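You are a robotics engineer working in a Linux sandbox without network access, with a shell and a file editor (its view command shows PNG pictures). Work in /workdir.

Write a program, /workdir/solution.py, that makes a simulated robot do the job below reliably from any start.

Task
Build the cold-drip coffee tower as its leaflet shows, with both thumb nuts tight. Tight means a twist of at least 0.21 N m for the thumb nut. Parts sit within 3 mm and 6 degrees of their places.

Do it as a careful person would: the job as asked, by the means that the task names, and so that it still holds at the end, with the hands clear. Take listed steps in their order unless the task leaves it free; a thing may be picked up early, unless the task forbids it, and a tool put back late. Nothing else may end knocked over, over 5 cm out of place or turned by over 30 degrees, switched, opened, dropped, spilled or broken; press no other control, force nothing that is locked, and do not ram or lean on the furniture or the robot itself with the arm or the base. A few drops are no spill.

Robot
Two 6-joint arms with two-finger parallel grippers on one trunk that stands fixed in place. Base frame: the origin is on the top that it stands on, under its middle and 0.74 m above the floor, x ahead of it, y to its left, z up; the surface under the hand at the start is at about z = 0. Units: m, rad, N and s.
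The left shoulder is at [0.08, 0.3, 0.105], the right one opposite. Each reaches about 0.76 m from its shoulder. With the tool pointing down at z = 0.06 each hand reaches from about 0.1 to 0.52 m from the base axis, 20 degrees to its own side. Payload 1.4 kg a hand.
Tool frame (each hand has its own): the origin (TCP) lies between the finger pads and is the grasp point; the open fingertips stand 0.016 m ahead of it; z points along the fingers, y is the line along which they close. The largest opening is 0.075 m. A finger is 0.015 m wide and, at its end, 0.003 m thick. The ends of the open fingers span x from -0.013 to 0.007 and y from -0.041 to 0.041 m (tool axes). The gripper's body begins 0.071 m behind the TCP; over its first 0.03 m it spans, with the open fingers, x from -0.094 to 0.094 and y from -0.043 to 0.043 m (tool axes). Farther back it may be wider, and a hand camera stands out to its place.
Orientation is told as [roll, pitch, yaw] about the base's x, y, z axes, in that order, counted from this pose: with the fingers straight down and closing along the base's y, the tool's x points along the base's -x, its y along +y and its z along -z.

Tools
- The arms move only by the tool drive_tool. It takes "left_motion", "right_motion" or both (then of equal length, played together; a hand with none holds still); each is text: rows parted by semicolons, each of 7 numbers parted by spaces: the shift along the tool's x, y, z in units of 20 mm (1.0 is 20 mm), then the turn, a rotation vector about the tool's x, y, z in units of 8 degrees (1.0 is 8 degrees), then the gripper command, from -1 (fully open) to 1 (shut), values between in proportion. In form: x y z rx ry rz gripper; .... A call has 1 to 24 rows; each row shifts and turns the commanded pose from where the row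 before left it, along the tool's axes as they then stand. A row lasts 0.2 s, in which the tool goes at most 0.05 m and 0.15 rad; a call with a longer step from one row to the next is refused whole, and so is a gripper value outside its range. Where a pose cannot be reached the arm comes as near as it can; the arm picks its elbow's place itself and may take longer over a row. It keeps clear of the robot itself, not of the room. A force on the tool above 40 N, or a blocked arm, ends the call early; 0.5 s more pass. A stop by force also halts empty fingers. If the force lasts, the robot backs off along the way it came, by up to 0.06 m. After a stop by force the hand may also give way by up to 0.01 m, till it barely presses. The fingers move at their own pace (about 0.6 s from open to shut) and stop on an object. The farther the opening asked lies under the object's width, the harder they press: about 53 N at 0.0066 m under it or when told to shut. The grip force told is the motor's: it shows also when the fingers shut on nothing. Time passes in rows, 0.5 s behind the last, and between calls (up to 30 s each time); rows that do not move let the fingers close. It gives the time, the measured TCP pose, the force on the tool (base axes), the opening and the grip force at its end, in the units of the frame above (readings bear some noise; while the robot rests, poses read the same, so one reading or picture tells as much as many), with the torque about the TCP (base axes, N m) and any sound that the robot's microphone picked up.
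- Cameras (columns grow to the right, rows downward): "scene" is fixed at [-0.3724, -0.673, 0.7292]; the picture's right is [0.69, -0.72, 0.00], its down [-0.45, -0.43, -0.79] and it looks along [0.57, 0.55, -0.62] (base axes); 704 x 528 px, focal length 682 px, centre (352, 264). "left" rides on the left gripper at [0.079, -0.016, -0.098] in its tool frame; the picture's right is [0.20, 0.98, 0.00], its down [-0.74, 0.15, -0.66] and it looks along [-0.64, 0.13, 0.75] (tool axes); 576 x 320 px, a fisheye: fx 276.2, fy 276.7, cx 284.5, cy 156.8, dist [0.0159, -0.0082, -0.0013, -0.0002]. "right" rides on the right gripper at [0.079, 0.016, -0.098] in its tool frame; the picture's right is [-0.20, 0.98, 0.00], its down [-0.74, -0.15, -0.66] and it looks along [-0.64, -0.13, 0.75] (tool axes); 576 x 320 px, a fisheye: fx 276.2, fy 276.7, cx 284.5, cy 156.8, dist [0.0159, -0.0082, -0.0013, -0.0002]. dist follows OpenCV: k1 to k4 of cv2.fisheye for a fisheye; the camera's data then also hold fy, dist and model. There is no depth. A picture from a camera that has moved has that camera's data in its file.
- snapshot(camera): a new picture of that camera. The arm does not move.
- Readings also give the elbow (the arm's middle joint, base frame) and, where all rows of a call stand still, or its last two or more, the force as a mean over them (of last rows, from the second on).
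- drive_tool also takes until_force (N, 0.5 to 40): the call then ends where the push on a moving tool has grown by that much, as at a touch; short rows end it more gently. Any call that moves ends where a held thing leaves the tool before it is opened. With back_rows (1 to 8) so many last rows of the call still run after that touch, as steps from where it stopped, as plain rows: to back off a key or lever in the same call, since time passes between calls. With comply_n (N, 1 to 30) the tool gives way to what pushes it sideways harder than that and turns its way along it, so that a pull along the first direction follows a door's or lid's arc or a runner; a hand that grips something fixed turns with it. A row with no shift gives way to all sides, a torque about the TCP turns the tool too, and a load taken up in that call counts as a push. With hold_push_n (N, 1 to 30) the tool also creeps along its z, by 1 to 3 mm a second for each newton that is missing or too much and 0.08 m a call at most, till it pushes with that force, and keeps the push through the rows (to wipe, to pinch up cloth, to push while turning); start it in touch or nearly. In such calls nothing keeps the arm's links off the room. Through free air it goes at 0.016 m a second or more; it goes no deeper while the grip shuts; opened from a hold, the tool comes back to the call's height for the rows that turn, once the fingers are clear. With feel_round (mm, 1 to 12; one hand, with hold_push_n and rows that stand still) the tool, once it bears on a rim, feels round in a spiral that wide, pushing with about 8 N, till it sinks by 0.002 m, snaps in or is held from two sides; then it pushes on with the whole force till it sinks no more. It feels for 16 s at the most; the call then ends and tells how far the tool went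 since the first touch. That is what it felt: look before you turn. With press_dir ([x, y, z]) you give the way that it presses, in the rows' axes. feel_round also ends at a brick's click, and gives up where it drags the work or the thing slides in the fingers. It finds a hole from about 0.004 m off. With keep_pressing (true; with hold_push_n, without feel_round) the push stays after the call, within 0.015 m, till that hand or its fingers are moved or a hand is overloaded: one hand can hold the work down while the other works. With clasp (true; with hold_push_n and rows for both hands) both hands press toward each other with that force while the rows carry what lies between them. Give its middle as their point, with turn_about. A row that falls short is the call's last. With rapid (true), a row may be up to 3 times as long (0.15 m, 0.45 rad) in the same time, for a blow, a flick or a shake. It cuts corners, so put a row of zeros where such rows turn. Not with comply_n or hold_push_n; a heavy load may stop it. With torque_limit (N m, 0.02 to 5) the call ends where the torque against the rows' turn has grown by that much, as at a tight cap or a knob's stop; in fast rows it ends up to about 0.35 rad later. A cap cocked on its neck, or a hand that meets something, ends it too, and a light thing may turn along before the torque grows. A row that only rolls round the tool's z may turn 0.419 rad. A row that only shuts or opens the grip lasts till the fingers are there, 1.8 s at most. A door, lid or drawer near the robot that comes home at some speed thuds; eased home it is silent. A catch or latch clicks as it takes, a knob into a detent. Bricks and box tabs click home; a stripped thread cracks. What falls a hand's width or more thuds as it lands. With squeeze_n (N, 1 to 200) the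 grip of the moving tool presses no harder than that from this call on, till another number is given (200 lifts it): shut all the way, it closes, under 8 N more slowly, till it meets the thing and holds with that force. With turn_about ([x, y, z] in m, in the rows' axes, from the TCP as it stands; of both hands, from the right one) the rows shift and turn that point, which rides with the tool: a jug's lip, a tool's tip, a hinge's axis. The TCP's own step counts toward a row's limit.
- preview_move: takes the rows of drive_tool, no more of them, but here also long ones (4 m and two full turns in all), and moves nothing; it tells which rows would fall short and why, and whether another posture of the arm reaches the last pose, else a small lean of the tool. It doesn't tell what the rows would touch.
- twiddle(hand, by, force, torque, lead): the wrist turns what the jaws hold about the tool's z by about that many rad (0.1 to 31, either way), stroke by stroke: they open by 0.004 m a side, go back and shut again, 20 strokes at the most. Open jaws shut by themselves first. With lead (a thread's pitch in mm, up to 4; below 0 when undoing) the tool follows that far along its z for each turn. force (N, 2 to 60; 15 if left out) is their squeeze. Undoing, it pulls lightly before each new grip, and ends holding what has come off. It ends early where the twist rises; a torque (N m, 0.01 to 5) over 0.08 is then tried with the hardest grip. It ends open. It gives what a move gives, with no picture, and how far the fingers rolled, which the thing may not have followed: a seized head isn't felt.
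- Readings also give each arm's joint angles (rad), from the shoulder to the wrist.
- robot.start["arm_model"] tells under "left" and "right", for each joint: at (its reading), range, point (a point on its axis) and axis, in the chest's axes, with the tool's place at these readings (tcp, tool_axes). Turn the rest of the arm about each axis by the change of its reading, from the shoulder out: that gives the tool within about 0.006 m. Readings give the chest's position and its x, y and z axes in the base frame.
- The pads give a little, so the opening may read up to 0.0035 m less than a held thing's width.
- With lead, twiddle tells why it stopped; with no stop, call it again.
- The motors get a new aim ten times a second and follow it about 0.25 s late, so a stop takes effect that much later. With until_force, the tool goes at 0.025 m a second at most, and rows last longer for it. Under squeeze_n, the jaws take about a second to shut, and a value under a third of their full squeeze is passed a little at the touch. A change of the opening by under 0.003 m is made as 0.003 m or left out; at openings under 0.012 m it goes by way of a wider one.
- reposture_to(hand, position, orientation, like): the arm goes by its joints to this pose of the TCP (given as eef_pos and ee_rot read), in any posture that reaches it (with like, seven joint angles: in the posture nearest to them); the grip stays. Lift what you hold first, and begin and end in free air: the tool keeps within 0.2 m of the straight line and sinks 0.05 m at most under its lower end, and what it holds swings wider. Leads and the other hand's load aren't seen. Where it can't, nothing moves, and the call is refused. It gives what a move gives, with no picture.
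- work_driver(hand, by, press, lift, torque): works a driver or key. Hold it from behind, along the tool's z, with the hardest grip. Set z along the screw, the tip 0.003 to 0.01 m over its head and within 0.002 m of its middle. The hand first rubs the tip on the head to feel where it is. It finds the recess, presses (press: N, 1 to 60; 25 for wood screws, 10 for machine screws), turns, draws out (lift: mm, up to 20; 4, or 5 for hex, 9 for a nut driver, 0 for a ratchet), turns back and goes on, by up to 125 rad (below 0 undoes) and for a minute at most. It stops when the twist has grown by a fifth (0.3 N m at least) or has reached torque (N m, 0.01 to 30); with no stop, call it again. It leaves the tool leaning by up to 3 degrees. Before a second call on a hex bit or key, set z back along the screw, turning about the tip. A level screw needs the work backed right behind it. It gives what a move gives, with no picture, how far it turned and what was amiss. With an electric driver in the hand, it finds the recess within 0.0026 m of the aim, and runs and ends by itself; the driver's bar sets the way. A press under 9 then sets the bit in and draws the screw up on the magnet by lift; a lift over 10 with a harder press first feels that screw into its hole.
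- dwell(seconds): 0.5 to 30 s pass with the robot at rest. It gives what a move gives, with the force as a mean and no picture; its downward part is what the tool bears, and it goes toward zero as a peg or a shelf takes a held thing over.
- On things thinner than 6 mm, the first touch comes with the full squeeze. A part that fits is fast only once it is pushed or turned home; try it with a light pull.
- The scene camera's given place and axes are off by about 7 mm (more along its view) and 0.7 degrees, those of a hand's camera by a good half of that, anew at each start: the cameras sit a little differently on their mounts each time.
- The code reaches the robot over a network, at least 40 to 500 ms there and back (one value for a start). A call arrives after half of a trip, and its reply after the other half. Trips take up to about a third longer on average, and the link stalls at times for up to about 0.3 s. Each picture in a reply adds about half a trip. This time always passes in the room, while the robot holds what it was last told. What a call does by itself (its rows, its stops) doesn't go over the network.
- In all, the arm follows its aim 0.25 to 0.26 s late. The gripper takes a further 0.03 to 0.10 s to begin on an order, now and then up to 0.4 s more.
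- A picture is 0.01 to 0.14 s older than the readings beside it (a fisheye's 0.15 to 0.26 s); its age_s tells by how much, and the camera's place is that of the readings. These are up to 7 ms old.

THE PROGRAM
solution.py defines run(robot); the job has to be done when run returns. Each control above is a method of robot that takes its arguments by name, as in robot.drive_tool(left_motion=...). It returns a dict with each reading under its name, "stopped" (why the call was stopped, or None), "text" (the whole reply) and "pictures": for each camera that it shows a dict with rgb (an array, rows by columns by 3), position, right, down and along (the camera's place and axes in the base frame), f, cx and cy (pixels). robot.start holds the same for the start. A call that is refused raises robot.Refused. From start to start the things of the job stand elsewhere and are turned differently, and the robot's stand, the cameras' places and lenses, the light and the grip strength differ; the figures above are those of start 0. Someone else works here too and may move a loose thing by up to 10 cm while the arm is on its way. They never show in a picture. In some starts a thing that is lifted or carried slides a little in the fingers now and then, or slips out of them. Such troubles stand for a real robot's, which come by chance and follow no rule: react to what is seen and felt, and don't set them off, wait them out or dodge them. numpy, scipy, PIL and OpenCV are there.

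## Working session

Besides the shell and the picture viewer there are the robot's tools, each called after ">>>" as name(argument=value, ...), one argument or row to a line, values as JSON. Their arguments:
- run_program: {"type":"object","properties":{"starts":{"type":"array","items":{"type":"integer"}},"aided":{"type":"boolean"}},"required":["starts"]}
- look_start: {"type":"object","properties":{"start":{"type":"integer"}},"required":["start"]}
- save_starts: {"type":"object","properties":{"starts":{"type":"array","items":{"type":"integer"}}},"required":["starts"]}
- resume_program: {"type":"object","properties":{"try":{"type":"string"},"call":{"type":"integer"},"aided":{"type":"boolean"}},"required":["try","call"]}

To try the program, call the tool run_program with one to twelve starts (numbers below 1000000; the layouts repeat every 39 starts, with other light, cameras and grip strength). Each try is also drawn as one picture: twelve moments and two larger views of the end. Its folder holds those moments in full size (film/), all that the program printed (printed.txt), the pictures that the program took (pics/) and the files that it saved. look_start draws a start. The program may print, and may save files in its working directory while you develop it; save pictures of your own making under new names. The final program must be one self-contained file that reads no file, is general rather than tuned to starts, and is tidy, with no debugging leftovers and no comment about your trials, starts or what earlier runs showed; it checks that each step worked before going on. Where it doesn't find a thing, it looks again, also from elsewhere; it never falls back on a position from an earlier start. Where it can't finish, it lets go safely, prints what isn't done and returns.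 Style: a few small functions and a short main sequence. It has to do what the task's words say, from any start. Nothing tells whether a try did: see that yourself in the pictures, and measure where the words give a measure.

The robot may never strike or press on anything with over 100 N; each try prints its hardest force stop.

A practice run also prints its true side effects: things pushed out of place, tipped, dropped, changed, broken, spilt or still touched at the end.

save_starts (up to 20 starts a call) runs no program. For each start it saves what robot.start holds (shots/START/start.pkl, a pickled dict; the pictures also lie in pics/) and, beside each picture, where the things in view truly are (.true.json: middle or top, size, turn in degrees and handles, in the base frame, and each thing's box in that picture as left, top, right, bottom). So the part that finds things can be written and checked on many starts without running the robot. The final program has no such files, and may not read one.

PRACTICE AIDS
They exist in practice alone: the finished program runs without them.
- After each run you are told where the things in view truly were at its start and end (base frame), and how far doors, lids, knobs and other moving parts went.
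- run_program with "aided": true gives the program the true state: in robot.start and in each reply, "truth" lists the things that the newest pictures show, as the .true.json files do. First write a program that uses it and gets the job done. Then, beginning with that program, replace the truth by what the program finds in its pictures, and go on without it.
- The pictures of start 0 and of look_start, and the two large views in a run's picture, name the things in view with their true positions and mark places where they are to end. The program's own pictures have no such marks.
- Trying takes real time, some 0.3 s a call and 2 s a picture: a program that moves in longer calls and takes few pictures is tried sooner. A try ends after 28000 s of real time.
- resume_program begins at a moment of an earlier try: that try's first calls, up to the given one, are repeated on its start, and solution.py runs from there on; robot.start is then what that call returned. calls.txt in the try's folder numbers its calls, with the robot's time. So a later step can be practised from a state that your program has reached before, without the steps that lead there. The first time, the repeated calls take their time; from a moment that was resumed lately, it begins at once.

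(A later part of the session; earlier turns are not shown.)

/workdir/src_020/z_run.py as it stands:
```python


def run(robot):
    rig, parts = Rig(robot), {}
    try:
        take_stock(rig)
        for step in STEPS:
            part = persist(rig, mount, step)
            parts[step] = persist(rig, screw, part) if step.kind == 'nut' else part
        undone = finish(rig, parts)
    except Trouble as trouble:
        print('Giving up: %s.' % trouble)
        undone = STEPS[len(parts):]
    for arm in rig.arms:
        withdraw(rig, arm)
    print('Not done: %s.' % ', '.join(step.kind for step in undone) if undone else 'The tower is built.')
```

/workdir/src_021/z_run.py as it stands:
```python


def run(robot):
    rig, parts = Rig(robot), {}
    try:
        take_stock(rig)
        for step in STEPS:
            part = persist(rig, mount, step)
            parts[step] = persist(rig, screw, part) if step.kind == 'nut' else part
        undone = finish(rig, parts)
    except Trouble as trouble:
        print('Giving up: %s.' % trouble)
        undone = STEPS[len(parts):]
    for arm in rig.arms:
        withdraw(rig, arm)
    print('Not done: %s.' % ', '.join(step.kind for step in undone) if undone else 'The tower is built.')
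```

```bash
cd /workdir && cat src/y_job.py src/z_run.py
```

```text
# ---------------------------------------------------------------- the job

def look_around(rig):
    """Pictures from all round by each empty hand, from other places each time."""
    views = []
    for arm in rig.arms:
        if not arm.held:
            park(rig, rig.other(arm))
            for q in mirrored(arm, SURVEY + rig.rng.normal(0, .12, SURVEY.shape)):
                if rig.space(arm, [SHUT])(q) > .02:
                    rig.travel(arm, q, SHUT)
                    views.append(rig.snap(arm))
            park(rig, arm)
    return views


def search(rig, views):
    """Looks in the views for the things whose places are not known, the large ones first."""
    if rig.things:
        rig.absorb(views)
    for kinds, needs in (['board'], [.1]), (['leaflet', 'base'], [.4, .33]), (SHAPES, [.48, .36]):
        for thing in rig.loose():
            if thing.kind in kinds and rig.support[thing][0] > 60 and rig.support[thing][1] < (.2 if thing.holder else .3):
                rig.lose(thing)
        for need in needs:
            if any(thing.kind in kinds for thing in rig.lost) and find(rig, views, kinds, need):
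                rig.absorb(views, 6)


def take_stock(rig):
    """Calibrates the arms and the cameras' colours, and finds the things on the table."""
    views = rig.survey()
    rig.covariance = 4 * calibrate(rig.arms, views)
    for arm in rig.arms:
        arm.gains = balance([view for view in views if view.arm is arm])
    rig.lost = [Thing(kind, shift()) for kind in ['board', 'leaflet', 'base'] + [step.kind for step in STEPS]]
    search(rig, views)


def back_off(rig, arm):
    """Opens an empty hand and draws it away from whatever is near."""
    if arm.opening < SHUT:
        rig.grip(arm, min(arm.width + .016, OPEN))
    here, there = rig.space(arm)(solve(arm.stand, np.array([arm.pose, backed(arm.pose, .04)])))
    if here < .005 or there > .005 and arm.opening > SHUT:
        rig.retreat(arm, .04)


def recover(rig):
    """Gets the hands clear after a setback, and looks for whatever has gone missing."""
    for arm in rig.arms:
        if arm.held and not gripping(arm):
            rig.lose(arm.held)
        if not arm.held:
            back_off(rig, arm)
    if rig.lost:
        search(rig, look_around(rig))
    if rig.lost:
        raise Trouble('the %s is not in sight' % rig.lost[0].kind)


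def persist(rig, action, subject):
    """Repeats an action till it gives a result, with narrower margins where it lacks room."""
    rig.caution = 1.
    for rig.setbacks in range(14):
        try:
            if rig.setbacks or rig.lost:
                recover(rig)
            result = action(rig, subject)
            if result:
                return result
        except (Trouble, ValueError) as trouble:
            print('Setback at the %s: %s.' % (subject.kind, trouble))
            rig.caution = max(0, rig.caution - .25 * isinstance(trouble, Cramped))
    raise Trouble('too many setbacks at the %s' % subject.kind)


def build(rig):
    """Takes the steps in their order, and one again if its part leaves the tower before a shelf covers its seat."""
    for _ in range(2 * len(STEPS)):
        covered = max([STEPS.index(step) for step in rig.mounted if step.kind == 'shelf'], default=0)
        for step in [step for step in STEPS[covered:] if step not in rig.mounted][:1]:
            part = persist(rig, mount, step)
            rig.mounted[step] = persist(rig, screw, part) if step.kind == 'nut' else part


def review(rig):
    """Looks the tower over with both hands."""
    base = rig.one('base')
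    for part in rig.mounted.values():
        rig.loosen(part, .5)
        part.missed = 0
    for height in .22, .1:
        for arm in rig.arms:
            park(rig, rig.other(arm))
            rig.travel(arm, vantage(rig, arm, carry(base.pose, np.array([[-.075, 0, height], [.075, 0, height]])), across=base.pose[:3, 0]), SHUT)
            rig.look(arm)


def centre(rig, vessel, insert):
    """Shifts a vessel in its seat, so that it and the part that rests in it share their play about the tower's axis."""
    cost, arm, _, _, width = grasp = easiest_grasp(rig, vessel, True)
    if cost == np.inf:
        raise Trouble('no way to take the %s' % vessel.kind)
    gripped, base = reach(rig, grasp, width + .012), rig.one('base').pose
    goal = base @ shift(*-(off_axis(rig, vessel) + off_axis(rig, insert)) / 2, .0015) @ inv(base) @ vessel.pose @ inv(gripped)
    rig.grip(arm, 0, squeeze_n=15)
    rig.creep(arm, goal, [goal[:3, 3]], .0005)
    rig.grip(arm, width + .012)
    rig.retreat(arm, .045)
    rig.doubt(rig.one('base'), JOGGED)
    for part in vessel, insert:
        rig.doubt(part, (1.5, 1.5, .1, .1, .1, .1))
    rig.look(arm)


def finish(rig):
    """Centres the parts that have crept aside while the tower shook."""
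    review(rig)
    for step in [step for step in STEPS if step.within] * 3:
        if step in rig.mounted and .0017 < norm(off_axis(rig, rig.mounted[step])) < .006:
            try:
                centre(rig, rig.one(step.within), rig.mounted[step])
            except Trouble as trouble:
                print('Setback at the %s: %s.' % (step.within, trouble))
                for arm in rig.arms:
                    back_off(rig, arm)
            review(rig)


def done(rig, step):
    """Whether the part of a step was last seen in its place."""
    part = rig.mounted.get(step)
    return part and part.missed < 14 and sits(part, seat_of(rig, step._replace(within=None)), .0024)


def withdraw(rig, arm):
    """Lets go of any part where it cannot fall, and takes the arm out of the way."""
    try:
        if arm.held and not threaded(rig, arm.held):
            set_down(rig, arm)
        arm.held = None
        back_off(rig, arm)
        park(rig, arm)
    except (Trouble, ValueError) as trouble:
        print('The %s arm stays where it is: %s.' % (arm.name, trouble))


def run(robot):
    rig = Rig(robot)
    try:
        take_stock(rig)
        build(rig)
        finish(rig)
    except (Trouble, ValueError) as trouble:
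        print('Giving up: %s.' % trouble)
    for arm in rig.arms:
        withdraw(rig, arm)
    undone = [step.kind for step in STEPS if not done(rig, step)]
    print('Not done: %s.' % ', '.join(undone) if undone else 'The tower is built.')
```

```bash
cd /workdir && cp -r src src_022 && cat dev/full.py && cat dev/log.py | head -80
```

```text
import pickle, time, traceback, json, os
CAP=[3300]
class Logged:
    """dev only: logs every call and keeps the pictures"""
    def __init__(s,robot):
        s.robot=robot; s.start=robot.start; s.Refused=robot.Refused; s.truth=robot.start.get('truth'); s.t0=time.time()
        s.log=[('start',{},dict(robot.start,pictures={c:dict(p,rgb=None) for c,p in robot.start.get('pictures',{}).items()}),None)]; s.out=open('out.txt','w'); s.clock=0
        for c,p in robot.start.get('pictures',{}).items(): cv2.imwrite('s_%s.png'%c,p['rgb'][...,::-1])
    def say(s,*a): print('[%d t=%.0f r=%.0f]'%(len(s.log)-1,s.clock,time.time()-s.t0),*a,file=s.out,flush=True)
    def __getattr__(s,name):
        def call(**k):
            if s.clock>CAP[0]: raise TimeoutError('dev cap')
            r=getattr(s.robot,name)(**k); s.truth=r.get('truth',s.truth); s.clock=r.get('clock',s.clock)
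            for c,p in r.get('pictures',{}).items(): cv2.imwrite('v%04d.png'%len(s.log),p['rgb'][...,::-1])
            s.log.append((name,k,dict(r,pictures={c:dict(p,rgb=None) for c,p in r.get('pictures',{}).items()}),None))
            ex=[l for l in r['text'].split('\n') if l and not l.startswith(('left_','right_','chest','clock','taken','left joints allow','right joints allow','head pan'))]
            if ex: s.say('   #',name,ex)
            return r
        return call
    def save(s): pickle.dump(s.log,open('log.pkl','wb'))
KINDS={'tower base':'base','coffee carafe':'carafe','spacer tube':'tube','tower shelf':'shelf','grounds cylinder':'grounds','coffee strainer':'strainer','water flask':'flask','flask lid':'lid','thumb nut':'nut','blue work board':'board','coffee tower leaflet':'leaflet'}
def true_things(truth):
    out=[]
    for t in truth:
        if t['name'] not in KINDS: continue
        k=KINDS[t['name']]; yaw=t['yaw']*DEG+(np.pi/2 if k in('board','leaflet') else 0)
        out.append(Thing(k,shift(*t['centre'])@spin(2,yaw)@shift(z=-t['size'][2]/2))); out[-1].truth=t
    return out
def mmdeg(p): return (step_of(p)/np.repeat([MM,DEG],3)).round(1).tolist()
def tru(t):
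    T=[u for u in (L.truth or []) if KINDS.get(u['name'])==t.kind]
    return min(T,key=lambda u:norm(t.centre-u['centre']),default=None)
def tdiff(t):
    "estimate less truth"
    u=tru(t)
    if not u or t.kind in('board','leaflet'): return ''
    return 'err%s tilt %.1f/%s'%(((t.centre-u['centre'])/MM).round(1),np.degrees(np.arccos(min(1,t.pose[2,2]))),u['tilt'])+(' yaw %.1f/%s'%(np.degrees(np.arctan2(t.pose[1,0],t.pose[0,0])),u['yaw']) if t.kind in('base','shelf') else '')
def toff(rig,t):
    u,b=tru(t),tru(rig.one('base'))
    return 'true%s'%((rig.one('base').pose[:3,:2].T@(np.array(u['centre'])-b['centre']))/MM).round(1) if u and b else ''
FOCUS=[None]
def last(): return [e[2] for e in L.log[-30:] if 'left_force' in e[2]][-1]
def trace():
    G=globals()
    def wrap(owner,name,after,before=None):
        f=getattr(owner,name) if owner else G[name]
        def g(*a,**k):
            n=len(L.log)
            if before: before(*a,**k)
            r=f(*a,**k)
            if after: after(r,len(L.log)-n,*a,**k)
            return r
        setattr(owner,name,g) if owner else G.__setitem__(name,g)
    def looked(r,n,rig,*arms,**k):
        t=FOCUS[0]; b=rig.one('base'); s=lambda t:'%d/%.2f'%rig.support.get(t,(0,0))
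        if t is None: return
        rel=inv(b.pose)@t.pose; near=abs(rel[1,3])<.02 and abs(rel[0,3])<.1
        say('  look',''.join(a.name[0] for a in arms),t.kind,s(t),tdiff(t),*(('| at',(rel[:3,3]/MM).round(1),'lean',(rel[:2,2]/DEG).round(1),'yaw %.1f'%np.degrees(np.arctan(rel[1,0]/rel[0,0])) if t.kind=='shelf' else '','| base',s(b),tdiff(b)) if near else ()),
            *['MISS %s %.0f %s'%(x.kind,x.missed,s(x)) for x in rig.things if x.missed>4 and x.kind not in FIXTURES])
    def stroked(r,n,rig,arm,nut,*a,**k):
        e=[e[2] for e in L.log[-n:-1] if e[0]=='drive_tool'][-1]; u=tru(nut) or {}; b=tru(nut.holder) or {}
        say('  STROKE %.0f'%np.degrees(rig.turned),'firm' if a[1] else 'free','z %.2f'%(nut.local[2,3]/MM),'w',e[arm.name+'_gripper_width'],e[arm.name+'_grasp_force'],'F',e[arm.name+'_force'],'M',e[arm.name+'_wrist_torque'][2],'before: nut',u.get('centre'),u.get('yaw'),'base',b.get('centre'),b.get('yaw'),b.get('tilt'),'TW',(np.array(rig.twists[1:])*100).round().astype(int).tolist() if a[1] else '')
    def stock(r,n,rig,*a): say('STOCK lost',[t.kind for t in rig.lost],'; '.join('%s %.2f%s %s'%(t.kind,rig.support.get(t,(0,0))[1],'?'*int(t.unclear),tdiff(t)) for t in rig.things))
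    wrap(Rig,'look',looked)
    wrap(Rig,'creep',lambda r,n,rig,arm,goal,pts,tol:say('  creep',n,'miss',((carry(arm.pose@inv(goal),np.array(pts))-pts)/MM).round(1).tolist()))
    wrap(Rig,'slide',lambda r,n,rig,arm,goal,**k:say('  slide miss',((arm.pose-goal)[:3,3]/MM).round(1),'F',last()[arm.name+'_force']))
    wrap(Rig,'grip',lambda r,n,rig,arm,o,**k:say('  grip',arm.name[0],'%.1f -> %.1f'%(o/MM,arm.width/MM),last()[arm.name+'_grasp_force']))
    wrap(Rig,'lose',None,lambda rig,t:say('LOSE',t.kind,t.missed,rig.support.get(t),tdiff(t)))
    wrap(None,'take',lambda r,n,rig,g:say('  held off plan',mmdeg(g.thing.local@g.pose)),lambda rig,g:(FOCUS.__setitem__(0,g.thing),say('TAKE',g.thing.kind,g.arm.name,'cost %.1f'%g.cost,'at',g.pose[:3,3]/MM,'t %.0f'%np.degrees(np.arccos(-g.pose[2,2])))))
    wrap(None,'enter',lambda r,n,*a:say(' ENTERED',r),lambda rig,arm,seat,turn,drop,*a:say(' ENTER',seat.kind,'drop',drop))
    wrap(None,'release',None,lambda rig,arm,pose:say(' RELEASE off',mmdeg(inv(pose)@arm.held.pose)))
    wrap(None,'set_down',None,lambda *a:say('SET DOWN'))
    wrap(None,'inspect',lambda r,n,rig,t:say(' INSPECTED',t.kind,tdiff(t)),lambda rig,t:say('INSPECT',t.kind,tdiff(t)))
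    wrap(None,'sweep',lambda r,n,*a:say(' SWEEP %.0f'%np.degrees(r[0]),r[1].name,'t %.0f'%np.degrees(np.arccos(-r[2][2,2]))))
    wrap(None,'stroke',stroked); wrap(None,'search',stock)
    if 'centre' in G: wrap(None,'centre',lambda r,n,rig,v,i:say(' CENTRED',*['%s %s %s'%(t.kind,(off_axis(rig,t)/MM).round(1),toff(rig,t)) for t in (v,i)]),lambda rig,v,i:(FOCUS.__setitem__(0,v),say('CENTRE',*['%s %s %s'%(t.kind,(off_axis(rig,t)/MM).round(1),toff(rig,t)) for t in (v,i)])))
    wrap(None,'recover',None,lambda rig:say('RECOVER',rig.setbacks))
    wrap(None,'review',lambda r,n,rig:say('REVIEW',r,'; '.join('%s %s m%.0f'%(p.kind,((p.local[:3,3]/MM)-[s.x,0,s.seat]).round(1),p.missed) for s,p in rig.mounted.items())))
```

>>> run_program(
  starts=[228,199,202,217,219,227,204,211,212,200,207],
  aided=true,
)

```text
start 228: the program ran to its end; ended at 1628 s after 1036 calls; force stops 0; side effects: none; picture: runs/022_start228/film.png
truly, at the start (base frame, m): tower base middle [0.321, -0.042, 0.12], turned -172.0 degrees; coffee carafe middle [0.151, -0.114, 0.039], turned 71.0 degrees; spacer tube middle [0.235, -0.28, 0.05], turned -90.0 degrees; spacer tube middle [0.3, -0.28, 0.05], turned -90.0 degrees; spacer tube middle [0.235, -0.34, 0.05], turned -90.0 degrees; spacer tube middle [0.3, -0.34, 0.05], turned -90.0 degrees; tower shelf middle [0.193, 0.19, 0.015], turned -67.0 degrees; tower shelf middle [0.32, 0.15, 0.015], turned -90.0 degrees; grounds cylinder middle [0.419, -0.166, 0.037], turned -178.0 degrees; coffee strainer middle [0.441, 0.239, 0.033], turned 24.0 degrees; water flask middle [0.496, -0.277, 0.05], turned 40.0 degrees; flask lid middle [0.403, -0.478, 0.025], turned 92.0 degrees; thumb nut middle [0.189, -0.491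, 0.017], turned -155.0 degrees; thumb nut middle [0.497, -0.376, 0.017], turned -32.0 degrees; blue work board middle [0.335, -0.11, 0.016], turned -90.0 degrees; coffee tower leaflet middle [0.603, 0.17, 0.133], turned -90.0 degrees
truly, at the end (base frame, m): tower base middle [0.321, -0.042, 0.12], turned -172.0 degrees; coffee carafe middle [0.319, -0.043, 0.069], turned 173.0 degrees; spacer tube middle [0.246, -0.052, 0.076], turned -45.0 degrees; spacer tube middle [0.395, -0.032, 0.076], turned -62.0 degrees; spacer tube middle [0.395, -0.032, 0.166], turned 17.0 degrees; spacer tube middle [0.246, -0.052, 0.166], turned -104.0 degrees; tower shelf middle [0.32, -0.042, 0.121], turned 8.0 degrees; tower shelf middle [0.321, -0.042, 0.211], turned -172.0 degrees; grounds cylinder middle [0.319, -0.043, 0.137], turned 138.0 degrees; coffee strainer middle [0.32, -0.042, 0.153], turned 49.0 degrees; water flask middle [0.32, -0.043, 0.234], turned 12.0 degrees; flask lid middle [0.32, -0.042, 0.281], turned 138.0 degrees; thumb nut middle [0.246, -0.052, 0.223], turned -11.0 degrees; thumb nut middle [0.395, -0.032, 0.223], turned -16.0 degrees
The tower is built.

start 199: the program ran to its end; ended at 3304 s after 1666 calls; force stops 0; side effects: none; picture: runs/022_start199/film.png
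truly, at the start (base frame, m): tower base middle [0.432, -0.162, 0.12], turned -23.0 degrees; coffee carafe middle [0.231, -0.135, 0.043], turned 9.0 degrees; spacer tube middle [0.235, -0.28, 0.05], turned -90.0 degrees; spacer tube middle [0.3, -0.28, 0.05], turned -90.0 degrees; spacer tube middle [0.235, -0.34, 0.05], turned -90.0 degrees; spacer tube middle [0.3, -0.34, 0.05], turned -90.0 degrees; tower shelf middle [0.192, 0.111, 0.015], turned 94.0 degrees; tower shelf middle [0.32, 0.15, 0.015], turned -90.0 degrees; grounds cylinder middle [0.171, -0.042, 0.037], turned -99.0 degrees; coffee strainer middle [0.462, 0.246, 0.033], turned -144.0 degrees; water flask middle [0.559, -0.475, 0.029], turned -93.0 degrees; flask lid middle [0.265, -0.504, 0.025], turned -133.0 degrees; thumb nut middle [0.199, -0.382, 0.017], turned 149.0 degrees; thumb nut middle [0.41, -0.406, 0.017], turned -45.0 degrees; blue work board middle [0.335, -0.11, 0.016], turned -90.0 degrees; coffee tower leaflet middle [0.603, 0.17, 0.133], turned -90.0 degrees
truly, at the end (base frame, m): tower base middle [0.435, -0.161, 0.12], turned -24.0 degrees; coffee carafe middle [0.435, -0.161, 0.069], turned 36.0 degrees; spacer tube middle [0.366, -0.129, 0.076], turned -62.0 degrees; spacer tube middle [0.504, -0.192, 0.076], turned -27.0 degrees; spacer tube middle [0.504, -0.192, 0.166], turned -31.0 degrees; spacer tube middle [0.367, -0.13, 0.166], turned 20.0 degrees; tower shelf middle [0.435, -0.16, 0.121], turned -25.0 degrees; tower shelf middle [0.435, -0.161, 0.211], turned 155.0 degrees; grounds cylinder middle [0.434, -0.162, 0.137], turned -173.0 degrees; coffee strainer middle [0.433, -0.162, 0.153], turned -154.0 degrees; water flask middle [0.574, -0.039, 0.034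], turned 110.0 degrees; flask lid middle [0.294, -0.059, 0.025], turned -62.0 degrees; thumb nut middle [0.503, -0.192, 0.223], turned -97.0 degrees; thumb nut middle [0.367, -0.13, 0.223], turned -24.0 degrees; blue work board middle [0.335, -0.11, 0.016], turned -90.0 degrees
Setback at the lid: the lid is not where it was.
Setback at the lid: a pose is out of reach.
Setback at the lid: the lid is not where it was.
Setback at the lid: the flask is not in sight.
Setback at the lid: the flask is not in sight.
Setback at the lid: the flask is not in sight.
Setback at the lid: the flask is not in sight.
Setback at the lid: the flask is not in sight.
Setback at the lid: the flask is not in sight.
Setback at the lid: the flask is not in sight.
CRASH

start 202: the program ran to its end; ended at 1902 s after 1003 calls; force stops 0; side effects: none; picture: runs/022_start202/film.png
truly, at the start (base frame, m): tower base middle [0.3, -0.11, 0.12], turned -90.0 degrees; coffee carafe middle [0.415, -0.046, 0.043], turned 139.0 degrees; spacer tube middle [0.235, -0.28, 0.05], turned -90.0 degrees; spacer tube middle [0.3, -0.28, 0.05], turned -90.0 degrees; spacer tube middle [0.235, -0.34, 0.05], turned -90.0 degrees; spacer tube middle [0.3, -0.34, 0.05], turned -90.0 degrees; tower shelf middle [0.161, 0.006, 0.013], turned -83.0 degrees; tower shelf middle [0.292, 0.096, 0.015], turned 89.0 degrees; grounds cylinder middle [0.424, 0.26, 0.037], turned -26.0 degrees; coffee strainer middle [0.308, 0.307, 0.033], turned -173.0 degrees; water flask middle [0.416, -0.395, 0.05], turned 31.0 degrees; flask lid middle [0.507, -0.27, 0.023], turned 77.0 degrees; thumb nut middle [0.447, -0.163, 0.017], turned 93.0 degrees; thumb nut middle [0.185, -0.242, 0.017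], turned 86.0 degrees; blue work board middle [0.335, -0.11, 0.016], turned -90.0 degrees; coffee tower leaflet middle [0.603, 0.17, 0.133], turned -90.0 degrees
truly, at the end (base frame, m): tower base middle [0.3, -0.109, 0.12], turned -90.0 degrees; coffee carafe middle [0.299, -0.11, 0.069], turned 21.0 degrees; spacer tube middle [0.301, -0.185, 0.076], turned -64.0 degrees; spacer tube middle [0.3, -0.035, 0.076], turned -80.0 degrees; spacer tube middle [0.301, -0.035, 0.166], turned 40.0 degrees; spacer tube middle [0.301, -0.184, 0.166], turned 31.0 degrees; tower shelf middle [0.3, -0.109, 0.121], turned -90.0 degrees; tower shelf middle [0.301, -0.109, 0.211], turned 90.0 degrees; grounds cylinder middle [0.301, -0.108, 0.137], turned -54.0 degrees; coffee strainer middle [0.3, -0.108, 0.153], turned 37.0 degrees; water flask middle [0.3, -0.11, 0.234], turned 101.0 degrees; flask lid middle [0.3, -0.11, 0.281], turned 83.0 degrees; thumb nut middle [0.301, -0.184, 0.223], turned -1.0 degrees; thumb nut middle [0.3, -0.034, 0.223], turned 177.0 degrees
Setback at the nut: no way to take the nut.
Setback at the nut: no way to take the nut.
Setback at the nut: no way to take the nut.
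The tower is built.

start 217: the program ran to its end; ended at 2703 s after 1398 calls; force stops 0; side effects: none; picture: runs/022_start217/film.png
truly, at the start (base frame, m): tower base middle [0.153, 0.072, 0.116], turned 76.0 degrees; coffee carafe middle [0.38, 0.534, 0.04], turned 104.0 degrees; spacer tube middle [0.235, -0.08, 0.05], turned -90.0 degrees; spacer tube middle [0.3, -0.08, 0.05], turned -90.0 degrees; spacer tube middle [0.235, -0.14, 0.05], turned -90.0 degrees; spacer tube middle [0.3, -0.14, 0.05], turned -90.0 degrees; tower shelf middle [0.162, 0.431, 0.014], turned 154.0 degrees; tower shelf middle [0.32, 0.35, 0.015], turned -90.0 degrees; grounds cylinder middle [0.336, 0.189, 0.037], turned -22.0 degrees; coffee strainer middle [0.442, 0.184, 0.033], turned -119.0 degrees; water flask middle [0.488, 0.09, 0.05], turned 164.0 degrees; flask lid middle [0.407, -0.177, 0.025], turned 11.0 degrees; thumb nut middle [0.417, -0.255, 0.017], turned 172.0 degrees; thumb nut middle [0.249, -0.208, 0.017], turned -5.0 degrees; coffee tower leaflet middle [0.603, 0.37, 0.133], turned -90.0 degrees; blue work board middle [0.335, 0.09, 0.016], turned -90.0 degrees
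truly, at the end (base frame, m): tower base middle [0.149, 0.073, 0.116], turned 77.0 degrees; coffee carafe middle [0.154, 0.073, 0.066], turned 155.0 degrees; spacer tube middle [0.126, 0.001, 0.161], turned -122.0 degrees; spacer tube middle [0.171, 0.146, 0.074], turned -90.0 degrees; spacer tube middle [0.16, 0.147, 0.163], turned -26.0 degrees; spacer tube middle [0.138, 0.0, 0.072], turned -57.0 degrees; tower shelf middle [0.137, 0.075, 0.207], turned -103.0 degrees; tower shelf middle [0.148, 0.073, 0.117], turned -103.0 degrees; grounds cylinder middle [0.147, 0.074, 0.133], turned -52.0 degrees; coffee strainer middle [0.144, 0.074, 0.149], turned -138.0 degrees; water flask middle [0.133, 0.076, 0.23], turned -158.0 degrees; flask lid middle [0.127, 0.077, 0.276], turned 65.0 degrees; thumb nut middle [0.119, 0.002, 0.217], turned -70.0 degrees; thumb nut middle [0.153, 0.148, 0.22], turned -27.0 degrees
Setback at the carafe: the carafe slid in the fingers.
Setback at the carafe: the carafe is not where it was.
Setback at the nut: the nut is not where it was.
Not done: flask.

start 219: the program ran to its end; ended at 2445 s after 1350 calls; force stops 0; side effects: none; picture: runs/022_start219/film.png
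truly, at the start (base frame, m): tower base middle [0.457, -0.159, 0.118], turned -11.0 degrees; coffee carafe middle [0.258, 0.008, 0.043], turned 91.0 degrees; spacer tube middle [0.235, -0.28, 0.05], turned -90.0 degrees; spacer tube middle [0.3, -0.28, 0.05], turned -90.0 degrees; spacer tube middle [0.235, -0.34, 0.05], turned -90.0 degrees; spacer tube middle [0.3, -0.34, 0.05], turned -90.0 degrees; tower shelf middle [0.195, 0.193, 0.015], turned -60.0 degrees; tower shelf middle [0.32, 0.15, 0.015], turned -90.0 degrees; grounds cylinder middle [0.444, -0.013, 0.037], turned -103.0 degrees; coffee strainer middle [0.18, 0.016, 0.033], turned 30.0 degrees; water flask middle [0.101, -0.456, 0.029], turned 97.0 degrees; flask lid middle [0.38, -0.449, 0.025], turned 34.0 degrees; thumb nut middle [0.487, -0.401, 0.017], turned 114.0 degrees; thumb nut middle [0.34, -0.261, 0.017], turned 177.0 degrees; blue work board middle [0.335, -0.11, 0.016], turned -90.0 degrees; coffee tower leaflet middle [0.603, 0.17, 0.133], turned -90.0 degrees
truly, at the end (base frame, m): tower base middle [0.455, -0.162, 0.118], turned -14.0 degrees; coffee carafe middle [0.455, -0.162, 0.067], turned 177.0 degrees; spacer tube middle [0.382, -0.144, 0.076], turned -13.0 degrees; spacer tube middle [0.527, -0.181, 0.072], turned -35.0 degrees; spacer tube middle [0.53, -0.181, 0.162], turned -18.0 degrees; spacer tube middle [0.384, -0.144, 0.166], turned -69.0 degrees; tower shelf middle [0.458, -0.162, 0.209], turned 166.0 degrees; tower shelf middle [0.455, -0.162, 0.119], turned 166.0 degrees; grounds cylinder middle [0.455, -0.164, 0.135], turned -102.0 degrees; coffee strainer middle [0.456, -0.164, 0.151], turned -32.0 degrees; water flask middle [0.459, -0.162, 0.233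], turned -44.0 degrees; flask lid middle [0.46, -0.161, 0.279], turned 55.0 degrees; thumb nut middle [0.531, -0.181, 0.219], turned 34.0 degrees; thumb nut middle [0.385, -0.144, 0.223], turned -143.0 degrees
Setback at the shelf: the hand does not get to the shelf.
The tower is built.

start 227: the program ran to its end; ended at 2622 s after 1209 calls; force stops 0; side effects: none; picture: runs/022_start227/film.png
truly, at the start (base frame, m): tower base middle [0.17, -0.066, 0.118], turned 23.0 degrees; coffee carafe middle [0.279, 0.084, 0.043], turned 65.0 degrees; spacer tube middle [0.209, -0.246, 0.05], turned -90.0 degrees; spacer tube middle [0.274, -0.246, 0.05], turned -90.0 degrees; spacer tube middle [0.209, -0.306, 0.05], turned -90.0 degrees; spacer tube middle [0.274, -0.306, 0.05], turned -90.0 degrees; tower shelf middle [0.324, 0.357, 0.015], turned 179.0 degrees; tower shelf middle [0.222, 0.228, 0.015], turned 27.0 degrees; grounds cylinder middle [0.414, -0.072, 0.037], turned 120.0 degrees; coffee strainer middle [0.16, 0.061, 0.033], turned -6.0 degrees; water flask middle [0.414, -0.441, 0.05], turned 8.0 degrees; flask lid middle [0.471, -0.161, 0.025], turned -74.0 degrees; thumb nut middle [0.229, -0.205, 0.017], turned 74.0 degrees; thumb nut middle [0.264, -0.434, 0.017], turned 106.0 degrees; coffee tower leaflet middle [0.603, 0.27, 0.133], turned -90.0 degrees; blue work board middle [0.308, -0.076, 0.016], turned -90.0 degrees
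truly, at the end (base frame, m): tower base middle [0.17, -0.065, 0.118], turned 21.0 degrees; coffee carafe middle [0.171, -0.066, 0.067], turned 18.0 degrees; spacer tube middle [0.099, -0.092, 0.161], turned -86.0 degrees; spacer tube middle [0.101, -0.093, 0.071], turned -69.0 degrees; spacer tube middle [0.239, -0.039, 0.166], turned -15.0 degrees; spacer tube middle [0.242, -0.039, 0.077], turned -122.0 degrees; tower shelf middle [0.17, -0.066, 0.119], turned 21.0 degrees; tower shelf middle [0.167, -0.065, 0.209], turned 21.0 degrees; grounds cylinder middle [0.169, -0.066, 0.135], turned 121.0 degrees; coffee strainer middle [0.168, -0.065, 0.151], turned 62.0 degrees; water flask middle [0.167, -0.066, 0.232], turned 123.0 degrees; flask lid middle [0.164, -0.066, 0.279], turned -114.0 degrees; thumb nut middle [0.096, -0.092, 0.218], turned 7.0 degrees; thumb nut middle [0.236, -0.038, 0.223], turned 130.0 degrees
Setback at the strainer: the strainer is not where it was.
The tower is built.

start 204: the program ran to its end; ended at 2153 s after 1072 calls; force stops 0; side effects: none; picture: runs/022_start204/film.png
truly, at the start (base frame, m): tower base middle [0.3, 0.19, 0.12], turned -90.0 degrees; coffee carafe middle [0.444, 0.551, 0.043], turned -61.0 degrees; spacer tube middle [0.235, 0.02, 0.05], turned -90.0 degrees; spacer tube middle [0.3, 0.02, 0.05], turned -90.0 degrees; spacer tube middle [0.235, -0.04, 0.05], turned -90.0 degrees; spacer tube middle [0.3, -0.04, 0.05], turned -90.0 degrees; tower shelf middle [0.162, 0.479, 0.014], turned -138.0 degrees; tower shelf middle [0.32, 0.45, 0.015], turned -90.0 degrees; grounds cylinder middle [0.413, 0.408, 0.037], turned -96.0 degrees; coffee strainer middle [0.434, 0.3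, 0.033], turned 17.0 degrees; water flask middle [0.173, 0.22, 0.05], turned -89.0 degrees; flask lid middle [0.421, 0.123, 0.025], turned 59.0 degrees; thumb nut middle [0.187, 0.086, 0.017], turned -66.0 degrees; thumb nut middle [0.507, -0.146, 0.012], turned 39.0 degrees; blue work board middle [0.335, 0.19, 0.016], turned -90.0 degrees; coffee tower leaflet middle [0.603, 0.47, 0.133], turned -90.0 degrees
truly, at the end (base frame, m): tower base middle [0.299, 0.191, 0.12], turned -91.0 degrees; coffee carafe middle [0.298, 0.192, 0.069], turned 28.0 degrees; spacer tube middle [0.302, 0.266, 0.076], turned -130.0 degrees; spacer tube middle [0.297, 0.117, 0.166], turned -158.0 degrees; spacer tube middle [0.297, 0.117, 0.076], turned -82.0 degrees; spacer tube middle [0.301, 0.267, 0.166], turned 13.0 degrees; tower shelf middle [0.299, 0.192, 0.211], turned 89.0 degrees; tower shelf middle [0.299, 0.192, 0.121], turned -92.0 degrees; grounds cylinder middle [0.299, 0.192, 0.137], turned -116.0 degrees; coffee strainer middle [0.299, 0.191, 0.153], turned -61.0 degrees; water flask middle [0.3, 0.191, 0.234], turned -124.0 degrees; flask lid middle [0.3, 0.19, 0.281], turned -14.0 degrees; thumb nut middle [0.301, 0.266, 0.223], turned 83.0 degrees
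Setback at the nut: a pose is out of reach.
Setback at the nut: the nut did not go in.
The tower is built.

start 211: the program ran to its end; ended at 2835 s after 1407 calls; force stops 0; side effects: none; picture: runs/022_start211/film.png
truly, at the start (base frame, m): tower base middle [0.191, 0.109, 0.12], turned 36.0 degrees; coffee carafe middle [0.387, 0.19, 0.043], turned 68.0 degrees; spacer tube middle [0.2, -0.033, 0.05], turned -93.0 degrees; spacer tube middle [0.265, -0.036, 0.05], turned -93.0 degrees; spacer tube middle [0.197, -0.093, 0.05], turned -93.0 degrees; spacer tube middle [0.262, -0.096, 0.05], turned -93.0 degrees; tower shelf middle [0.198, 0.418, 0.015], turned 75.0 degrees; tower shelf middle [0.307, 0.392, 0.015], turned -93.0 degrees; grounds cylinder middle [0.339, 0.534, 0.037], turned -76.0 degrees; coffee strainer middle [0.409, 0.302, 0.033], turned 42.0 degrees; water flask middle [0.372, 0.057, 0.05], turned -8.0 degrees; flask lid middle [0.48, 0.115, 0.023], turned -70.0 degrees; thumb nut middle [0.435, -0.004, 0.017], turned 33.0 degrees; thumb nut middle [0.203, -0.228, 0.017], turned -68.0 degrees; blue work board middle [0.309, 0.132, 0.016], turned -93.0 degrees; coffee tower leaflet middle [0.603, 0.47, 0.133], turned -90.0 degrees
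truly, at the end (base frame, m): tower base middle [0.191, 0.11, 0.12], turned 35.0 degrees; coffee carafe middle [0.192, 0.11, 0.069], turned -65.0 degrees; spacer tube middle [0.13, 0.067, 0.166], turned -112.0 degrees; spacer tube middle [0.253, 0.153, 0.166], turned -99.0 degrees; spacer tube middle [0.253, 0.154, 0.076], turned -168.0 degrees; spacer tube middle [0.131, 0.067, 0.076], turned -100.0 degrees; tower shelf middle [0.192, 0.11, 0.121], turned 35.0 degrees; tower shelf middle [0.192, 0.11, 0.211], turned -145.0 degrees; grounds cylinder middle [0.191, 0.11, 0.137], turned 170.0 degrees; coffee strainer middle [0.191, 0.11, 0.153], turned 26.0 degrees; water flask middle [0.193, 0.11, 0.234], turned -89.0 degrees; flask lid middle [0.192, 0.109, 0.281], turned 22.0 degrees; thumb nut middle [0.13, 0.066, 0.223], turned 43.0 degrees; thumb nut middle [0.253, 0.153, 0.223], turned -29.0 degrees
Setback at the shelf: stopped in row 5 (right hand): the held thing left the tool; the commanded pose is now the measured one.
Setback at the shelf: stopped in row 5 (right hand): the held thing left the tool; the commanded pose is now the measured one.
Setback at the shelf: stopped in row 5 (left hand): the held thing left the tool; the commanded pose is now the measured one.
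The tower is built.

start 212: the program ran to its end; ended at 1674 s after 972 calls; force stops 0; side effects: none; picture: runs/022_start212/film.png
truly, at the start (base frame, m): tower base middle [0.207, -0.05, 0.12], turned 35.0 degrees; coffee carafe middle [0.418, 0.176, 0.043], turned -173.0 degrees; spacer tube middle [0.235, -0.18, 0.05], turned -90.0 degrees; spacer tube middle [0.3, -0.18, 0.05], turned -90.0 degrees; spacer tube middle [0.235, -0.24, 0.05], turned -90.0 degrees; spacer tube middle [0.3, -0.24, 0.05], turned -90.0 degrees; tower shelf middle [0.28, 0.395, 0.015], turned 1.0 degrees; tower shelf middle [0.276, 0.196, 0.015], turned -83.0 degrees; grounds cylinder middle [0.113, 0.105, 0.025], turned -91.0 degrees; coffee strainer middle [0.402, 0.291, 0.033], turned 26.0 degrees; water flask middle [0.441, -0.036, 0.05], turned 156.0 degrees; flask lid middle [0.491, -0.146, 0.025], turned -17.0 degrees; thumb nut middle [0.184, -0.221, 0.017], turned 2.0 degrees; thumb nut middle [0.446, -0.323, 0.017], turned 9.0 degrees; coffee tower leaflet middle [0.603, 0.27, 0.133], turned -90.0 degrees; blue work board middle [0.335, -0.01, 0.016], turned -90.0 degrees
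truly, at the end (base frame, m): tower base middle [0.199, -0.048, 0.118], turned 31.0 degrees; coffee carafe middle [0.2, -0.048, 0.067], turned 166.0 degrees; spacer tube middle [0.132, -0.087, 0.161], turned -170.0 degrees; spacer tube middle [0.264, -0.009, 0.077], turned 18.0 degrees; spacer tube middle [0.261, -0.009, 0.167], turned -85.0 degrees; spacer tube middle [0.136, -0.087, 0.072], turned -125.0 degrees; tower shelf middle [0.198, -0.048, 0.119], turned -149.0 degrees; tower shelf middle [0.194, -0.048, 0.209], turned -149.0 degrees; grounds cylinder middle [0.198, -0.048, 0.135], turned 82.0 degrees; coffee strainer middle [0.196, -0.047, 0.151], turned -103.0 degrees; water flask middle [0.193, -0.048, 0.232], turned 179.0 degrees; flask lid middle [0.19, -0.048, 0.279], turned -54.0 degrees; thumb nut middle [0.131, -0.087, 0.218], turned 67.0 degrees; thumb nut middle [0.259, -0.009, 0.224], turned 85.0 degrees
Setback at the strainer: no clear way for the right arm.
The tower is built.

start 200: the program ran to its end; ended at 1932 s after 1073 calls; force stops 0; side effects: none; picture: runs/022_start200/film.png
truly, at the start (base frame, m): tower base middle [0.25, -0.06, 0.12], turned -90.0 degrees; coffee carafe middle [0.375, 0.021, 0.043], turned 41.0 degrees; spacer tube middle [0.185, -0.23, 0.05], turned -90.0 degrees; spacer tube middle [0.25, -0.23, 0.05], turned -90.0 degrees; spacer tube middle [0.185, -0.29, 0.05], turned -90.0 degrees; spacer tube middle [0.25, -0.29, 0.05], turned -90.0 degrees; tower shelf middle [0.116, -0.012, 0.014], turned 100.0 degrees; tower shelf middle [0.27, 0.2, 0.015], turned -90.0 degrees; grounds cylinder middle [0.37, 0.21, 0.037], turned -90.0 degrees; coffee strainer middle [0.125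, 0.159, 0.033], turned 176.0 degrees; water flask middle [0.459, -0.335, 0.04], turned -98.0 degrees; flask lid middle [0.355, -0.405, 0.025], turned 82.0 degrees; thumb nut middle [0.289, -0.216, 0.017], turned -174.0 degrees; thumb nut middle [0.197, -0.413, 0.017], turned 35.0 degrees; coffee tower leaflet middle [0.553, 0.22, 0.133], turned -90.0 degrees; blue work board middle [0.285, -0.06, 0.016], turned -90.0 degrees
truly, at the end (base frame, m): tower base middle [0.25, -0.06, 0.12], turned -90.0 degrees; coffee carafe middle [0.25, -0.058, 0.069], turned 155.0 degrees; spacer tube middle [0.25, 0.015, 0.076], turned -25.0 degrees; spacer tube middle [0.25, -0.135, 0.076], turned -125.0 degrees; spacer tube middle [0.249, -0.135, 0.166], turned -35.0 degrees; spacer tube middle [0.25, 0.015, 0.166], turned 13.0 degrees; tower shelf middle [0.249, -0.059, 0.211], turned 90.0 degrees; tower shelf middle [0.249, -0.059, 0.121], turned -90.0 degrees; grounds cylinder middle [0.249, -0.06, 0.137], turned -117.0 degrees; coffee strainer middle [0.25, -0.06, 0.153], turned -135.0 degrees; water flask middle [0.249, -0.06, 0.234], turned -5.0 degrees; flask lid middle [0.249, -0.06, 0.281], turned 151.0 degrees; thumb nut middle [0.25, -0.135, 0.223], turned 150.0 degrees; thumb nut middle [0.25, 0.015, 0.223], turned 83.0 degrees
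The tower is built.

start 207: the program ran to its end; ended at 1941 s after 1025 calls; force stops 0; side effects: none; picture: runs/022_start207/film.png
truly, at the start (base frame, m): tower base middle [0.3, -0.01, 0.12], turned -90.0 degrees; coffee carafe middle [0.453, 0.055, 0.043], turned -75.0 degrees; spacer tube middle [0.235, -0.18, 0.05], turned -90.0 degrees; spacer tube middle [0.3, -0.18, 0.05], turned -90.0 degrees; spacer tube middle [0.235, -0.24, 0.05], turned -90.0 degrees; spacer tube middle [0.3, -0.24, 0.05], turned -90.0 degrees; tower shelf middle [0.164, -0.05, 0.014], turned -78.0 degrees; tower shelf middle [0.228, 0.29, 0.015], turned -47.0 degrees; grounds cylinder middle [0.44, 0.316, 0.037], turned -112.0 degrees; coffee strainer middle [0.453, 0.403, 0.033], turned -23.0 degrees; water flask middle [0.419, -0.048, 0.05], turned -88.0 degrees; flask lid middle [0.231, -0.313, 0.025], turned -166.0 degrees; thumb nut middle [0.39, -0.369, 0.017], turned -97.0 degrees; thumb nut middle [0.341, -0.226, 0.017], turned -113.0 degrees; coffee tower leaflet middle [0.603, 0.27, 0.133], turned -90.0 degrees; blue work board middle [0.335, -0.01, 0.016], turned -90.0 degrees
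truly, at the end (base frame, m): tower base middle [0.3, -0.01, 0.12], turned -90.0 degrees; coffee carafe middle [0.298, -0.009, 0.069], turned -52.0 degrees; spacer tube middle [0.3, -0.085, 0.076], turned -69.0 degrees; spacer tube middle [0.301, 0.065, 0.076], turned 175.0 degrees; spacer tube middle [0.3, 0.066, 0.166], turned -43.0 degrees; spacer tube middle [0.3, -0.084, 0.166], turned -99.0 degrees; tower shelf middle [0.3, -0.009, 0.121], turned -90.0 degrees; tower shelf middle [0.3, -0.009, 0.211], turned -90.0 degrees; grounds cylinder middle [0.299, -0.009, 0.137], turned -136.0 degrees; coffee strainer middle [0.3, -0.01, 0.153], turned -140.0 degrees; water flask middle [0.299, -0.01, 0.234], turned -143.0 degrees; flask lid middle [0.299, -0.01, 0.281], turned -47.0 degrees; thumb nut middle [0.299, -0.085, 0.223], turned -66.0 degrees; thumb nut middle [0.3, 0.065, 0.223], turned -166.0 degrees
Setback at the shelf: the hand does not get to the shelf.
The tower is built.
```

```bash
cd /workdir && export OMP_NUM_THREADS=1 OPENBLAS_NUM_THREADS=1 && python3 dev/errs.py 022; python3 dev/audit.py 022 2>&1 | tail -40; cat dev/lg.sh
```

```text
tart199  cara 0.0/0 grou 1.4/0 stra 2.2/0 flas 184.9/32 lid 174.0/0 | base tilt 0 0 jumps [(978, 2, 0.0), (1052, 2, 0.0), (1053, 2, 0.0), (1076, 2, 0.0), (1077, 3, 0.0), (1095, 5, 0.0), (1119, 4, 0.0), (1143, 5, 0.0), (1168, 5, 0.0), (1171, 5, 0.0), (1254, 2, 0.0), (1273, 5, 0.0)]
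tart200  cara 2.0/0 grou 1.0/0 stra 0.0/0 flas 1.0/0 lid 1.0/0 | base tilt 0 0 jumps []
tart202  cara 1.4/0 grou 1.4/0 stra 1.0/0 flas 1.0/0 lid 1.0/0 | base tilt 0 0 jumps []
tart204  cara 1.4/0 grou 1.0/0 stra 0.0/0 flas 1.0/0 lid 1.4/0 | base tilt 0 0 jumps []
tart207  cara 2.2/0 grou 1.4/0 stra 0.0/0 flas 1.0/0 lid 1.0/0 | base tilt 0 0 jumps []
tart211  cara 1.0/0 grou 0.0/0 stra 0.0/0 flas 2.0/0 lid 1.4/0 | base tilt 0 0 jumps []
tart212  cara 0.3/2 grou 0.7/2 stra 1.2/2 flas 0.0/2 lid 0.9/2 | base tilt 0 2 jumps [(579, 3, 0.0), (581, 3, 0.0), (584, 3, 0.0), (585, 3, 0.0)]
tart217  cara 1.2/8 grou 2.0/9 stra 0.3/8 flas 1.3/8 lid 1.6/8 | base tilt 8 8 jumps []
tart219  cara 1.7/2 grou 2.1/2 stra 2.0/2 flas 0.2/2 lid 1.1/2 | base tilt 2 2 jumps [(759, 2, -2.0)]
tart227  cara 0.9/2 grou 0.5/2 stra 1.1/2 flas 1.5/2 lid 1.9/2 | base tilt 2 2 jumps []
tart228  cara 2.2/0 grou 2.2/0 stra 1.0/0 flas 1.4/0 lid 1.0/0 | base tilt 0 0 jumps []
022_start199 nut@1052 6mm gap 112; shelf@1052 6mm gap 99; nut@1053 6mm gap 92; shelf@1053 6mm gap 81; nut@1077 6mm gap 90; shelf@1077 6mm gap 80; nut@1095 10mm gap 91; nut@1095 10mm gap 74
022_start212 nut@581 6mm gap 5
022_start217 carafe@57 8mm gap 0; nut@564 85mm gap 32
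#!/bin/sh
# lg.sh run start from to
awk -v a=$3 -v b=$4 '{n=substr($1,2)+0} n>=a && n<=b' /workdir/runs/$1_start$2/out.txt | sed 's/ t=[0-9]* r=[0-9]*//; s/np.True_/T/; s/np.False_/F/; s/False/F/g; s/True/T/g; s/[,()]//g; s/  */ /g; s/\[ /[/g; s/; the commanded pose is now the measured one//' | cut -c1-${5:-190}
```

```bash
cd /workdir && grep -n "TAKE\|Setback\|LOSE\|RECOVER\|SET DOWN\|STOCK\|INSPECT" runs/022_start199/out.txt | cut -c1-220 | tail -70
```

```text
1:[46 t=64 r=519] STOCK lost [] board 0.75? ; leaflet 0.58 ; base 0.74 err[-3.3 -0.9  0.3] tilt 0.1/0 yaw -23.6/-23.0; shelf 0.84 err[-1.5 -0.2 -0. ] tilt 0.0/0 yaw 89.7/-90.0; shelf 0.77 err[-1.8  0.5 -0.2] tilt 0.0/0 y
3:[46 t=64 r=523] TAKE carafe right cost 2.5 at [-0.9848 -0.1736 36.    ] t 0
32:[83 t=158 r=654] TAKE tube left cost 2.6 at [-2.0044  5.507  66.6294] t 65
65:[128 t=250 r=791] TAKE tube right cost 2.6 at [ 1.0177  5.7714 66.6294] t 65
97:[166 t=314 r=907] TAKE shelf right cost 4.4 at [-13.4266  26.1989  19.6179] t 35
129:[208 t=385 r=1033] TAKE grounds right cost 1.2 at [-0.     -0.9063 43.5774] t 25
162:[252 t=457 r=1158] TAKE strainer left cost 3.7 at [ 4.2181  5.0269 44.634 ] t 60
196:[289 t=521 r=1290] TAKE tube right cost 2.2 at [-4.6512  1.6929 68.5355] t 45
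229:[330 t=589 r=1425] TAKE tube right cost 2.4 at [-4.8745  0.8595 68.5355] t 45
259:[363 t=645 r=1529] TAKE shelf right cost 4.3 at [38.2218  0.     18.364 ] t 45
291:[405 t=718 r=1637] INSPECT nut err[-4.4 -1.3 -0. ] tilt 0.2/0
293:[418 t=751 r=1675]  INSPECTED nut err[-4.5 -1.5  0.2] tilt 0.0/0
294:[418 t=751 r=1675] INSPECT nut err[-4.5 -0.1  0.3] tilt 0.4/0
295:[427 t=775 r=1704]  INSPECTED nut err[-5.   0.2  0.1] tilt 0.0/0
296:[427 t=775 r=1705] TAKE nut right cost 2.9 at [-4.2134 -5.0214 20.6179] t 35
499:[638 t=1198 r=2993] TAKE nut right cost 4.5 at [ 6.5549 -0.     19.1179] t 35
750:[922 t=1722 r=4372] TAKE flask right cost 4.6 at [-0.5736  0.     48.8192] t 55
780:[956 t=1779 r=4481] TAKE lid right cost 3.2 at [ 0.      7.0711 32.6569] t 45
875:[1168 t=2086 r=5866] SET DOWN
881:[1178 t=2109 r=5941] LOSE lid 12.569447283970124 (np.int64(130), np.float64(0.09288190895037345)) err[ 7.  16.2 -1.4] tilt 3.5/0
882:[1178 t=2109 r=5941] PRINT Setback at the lid: the lid is not where it was. 
883:[1178 t=2109 r=5941] RECOVER 1
885:[1230 t=2227 r=6075] STOCK lost [] board 0.73? ; leaflet 0.58 ; base 0.81 err[-3.1 -0.4 -0.1] tilt 0.1/0 yaw -24.6/-24.0; shelf 0.66 err[-3.1 -0.6 -0. ] tilt 0.1/0 yaw -25.0/155.0; shelf 0.75 err[-2.6  0.  -0.2] tilt
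886:[1230 t=2227 r=6076] TAKE lid right cost 3.6 at [-6.5274 -3.7686 32.019 ] t 50
912:[1277 t=2314 r=6332] PRINT Setback at the lid: a pose is out of reach. 
913:[1277 t=2314 r=6332] RECOVER 2
914:[1278 t=2318 r=6336] SET DOWN
920:[1287 t=2338 r=6384] LOSE lid 13.356495152632458 (np.int64(130), np.float64(0.08304381059209426)) err[16.   5.3 -0.4] tilt 0.1/0
921:[1287 t=2338 r=6384] PRINT Setback at the lid: the lid is not where it was. 
922:[1287 t=2338 r=6384] RECOVER 3
924:[1337 t=2461 r=6542] LOSE flask 33.94612875638879 (np.int64(368), np.float64(0.1335195304139036)) err[-139.5 -121.6  202.4] tilt 0.5/32
925:[1337 t=2461 r=6563] STOCK lost ['flask'] board 0.75? ; leaflet 0.41 ; base 0.77 err[-3.1 -0.8 -0.2] tilt 0.0/0 yaw -24.7/-24.0; shelf 0.67 err[-3.3 -0.8 -0.2] tilt 0.1/0 yaw -25.2/155.0; shelf 0.74 err[-3.4 -1.4 -0.
926:[1337 t=2461 r=6563] PRINT Setback at the lid: the flask is not in sight. 
927:[1337 t=2461 r=6563] RECOVER 4
928:[1385 t=2596 r=6733] STOCK lost ['flask'] board 0.79? ; leaflet 0.36 ; base 0.81 err[-2.9 -0.7 -0.3] tilt 0.0/0 yaw -24.7/-24.0; shelf 0.77 err[-3.  -0.7 -0.3] tilt 0.1/0 yaw -25.1/155.0; shelf 0.76 err[-3.3 -1.3 -0.
929:[1385 t=2596 r=6733] PRINT Setback at the lid: the flask is not in sight. 
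930:[1385 t=2596 r=6733] RECOVER 5
931:[1433 t=2720 r=6895] STOCK lost ['flask'] board 0.77? ; leaflet 0.47 ; base 0.80 err[-2.9 -0.8 -0.3] tilt 0.0/0 yaw -24.7/-24.0; shelf 0.75 err[-2.9 -0.8 -0.3] tilt 0.1/0 yaw -25.1/155.0; shelf 0.76 err[-3.2 -1.4 -0.
932:[1433 t=2720 r=6895] PRINT Setback at the lid: the flask is not in sight. 
933:[1433 t=2720 r=6895] RECOVER 6
934:[1484 t=2844 r=7060] STOCK lost ['flask'] board 0.70? ; leaflet 0.43 ; base 0.72 err[-3.  -0.9 -0.3] tilt 0.0/0 yaw -24.7/-24.0; shelf 0.71 err[-3.  -0.9 -0.3] tilt 0.1/0 yaw -25.1/155.0; shelf 0.72 err[-3.3 -1.4 -0.
935:[1484 t=2844 r=7060] PRINT Setback at the lid: the flask is not in sight. 
936:[1484 t=2844 r=7060] RECOVER 7
937:[1535 t=2968 r=7237] STOCK lost ['flask'] board 0.76? ; leaflet 0.43 ; base 0.78 err[-3.  -0.8 -0.3] tilt 0.1/0 yaw -24.7/-24.0; shelf 0.72 err[-2.9 -0.9 -0.2] tilt 0.1/0 yaw -25.1/155.0; shelf 0.77 err[-3.3 -1.3 -0.
938:[1535 t=2968 r=7237] PRINT Setback at the lid: the flask is not in sight. 
939:[1535 t=2968 r=7237] RECOVER 8
940:[1587 t=3096 r=7403] STOCK lost ['flask'] board 0.76? ; leaflet 0.43 ; base 0.79 err[-2.9 -0.7 -0.3] tilt 0.1/0 yaw -24.7/-24.0; shelf 0.73 err[-2.9 -0.9 -0.2] tilt 0.1/0 yaw -25.0/155.0; shelf 0.76 err[-3.2 -1.2 -0.
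941:[1587 t=3096 r=7403] PRINT Setback at the lid: the flask is not in sight. 
942:[1587 t=3096 r=7403] RECOVER 9
943:[1631 t=3212 r=7550] STOCK lost ['flask'] board 0.79? ; leaflet 0.45 ; base 0.82 err[-3.  -0.7 -0.3] tilt 0.1/0 yaw -24.6/-24.0; shelf 0.74 err[-2.9 -0.9 -0.2] tilt 0.1/0 yaw -25.0/155.0; shelf 0.76 err[-3.2 -1.2 -0.
944:[1631 t=3212 r=7550] PRINT Setback at the lid: the flask is not in sight. 
945:[1631 t=3212 r=7550] RECOVER 10
```

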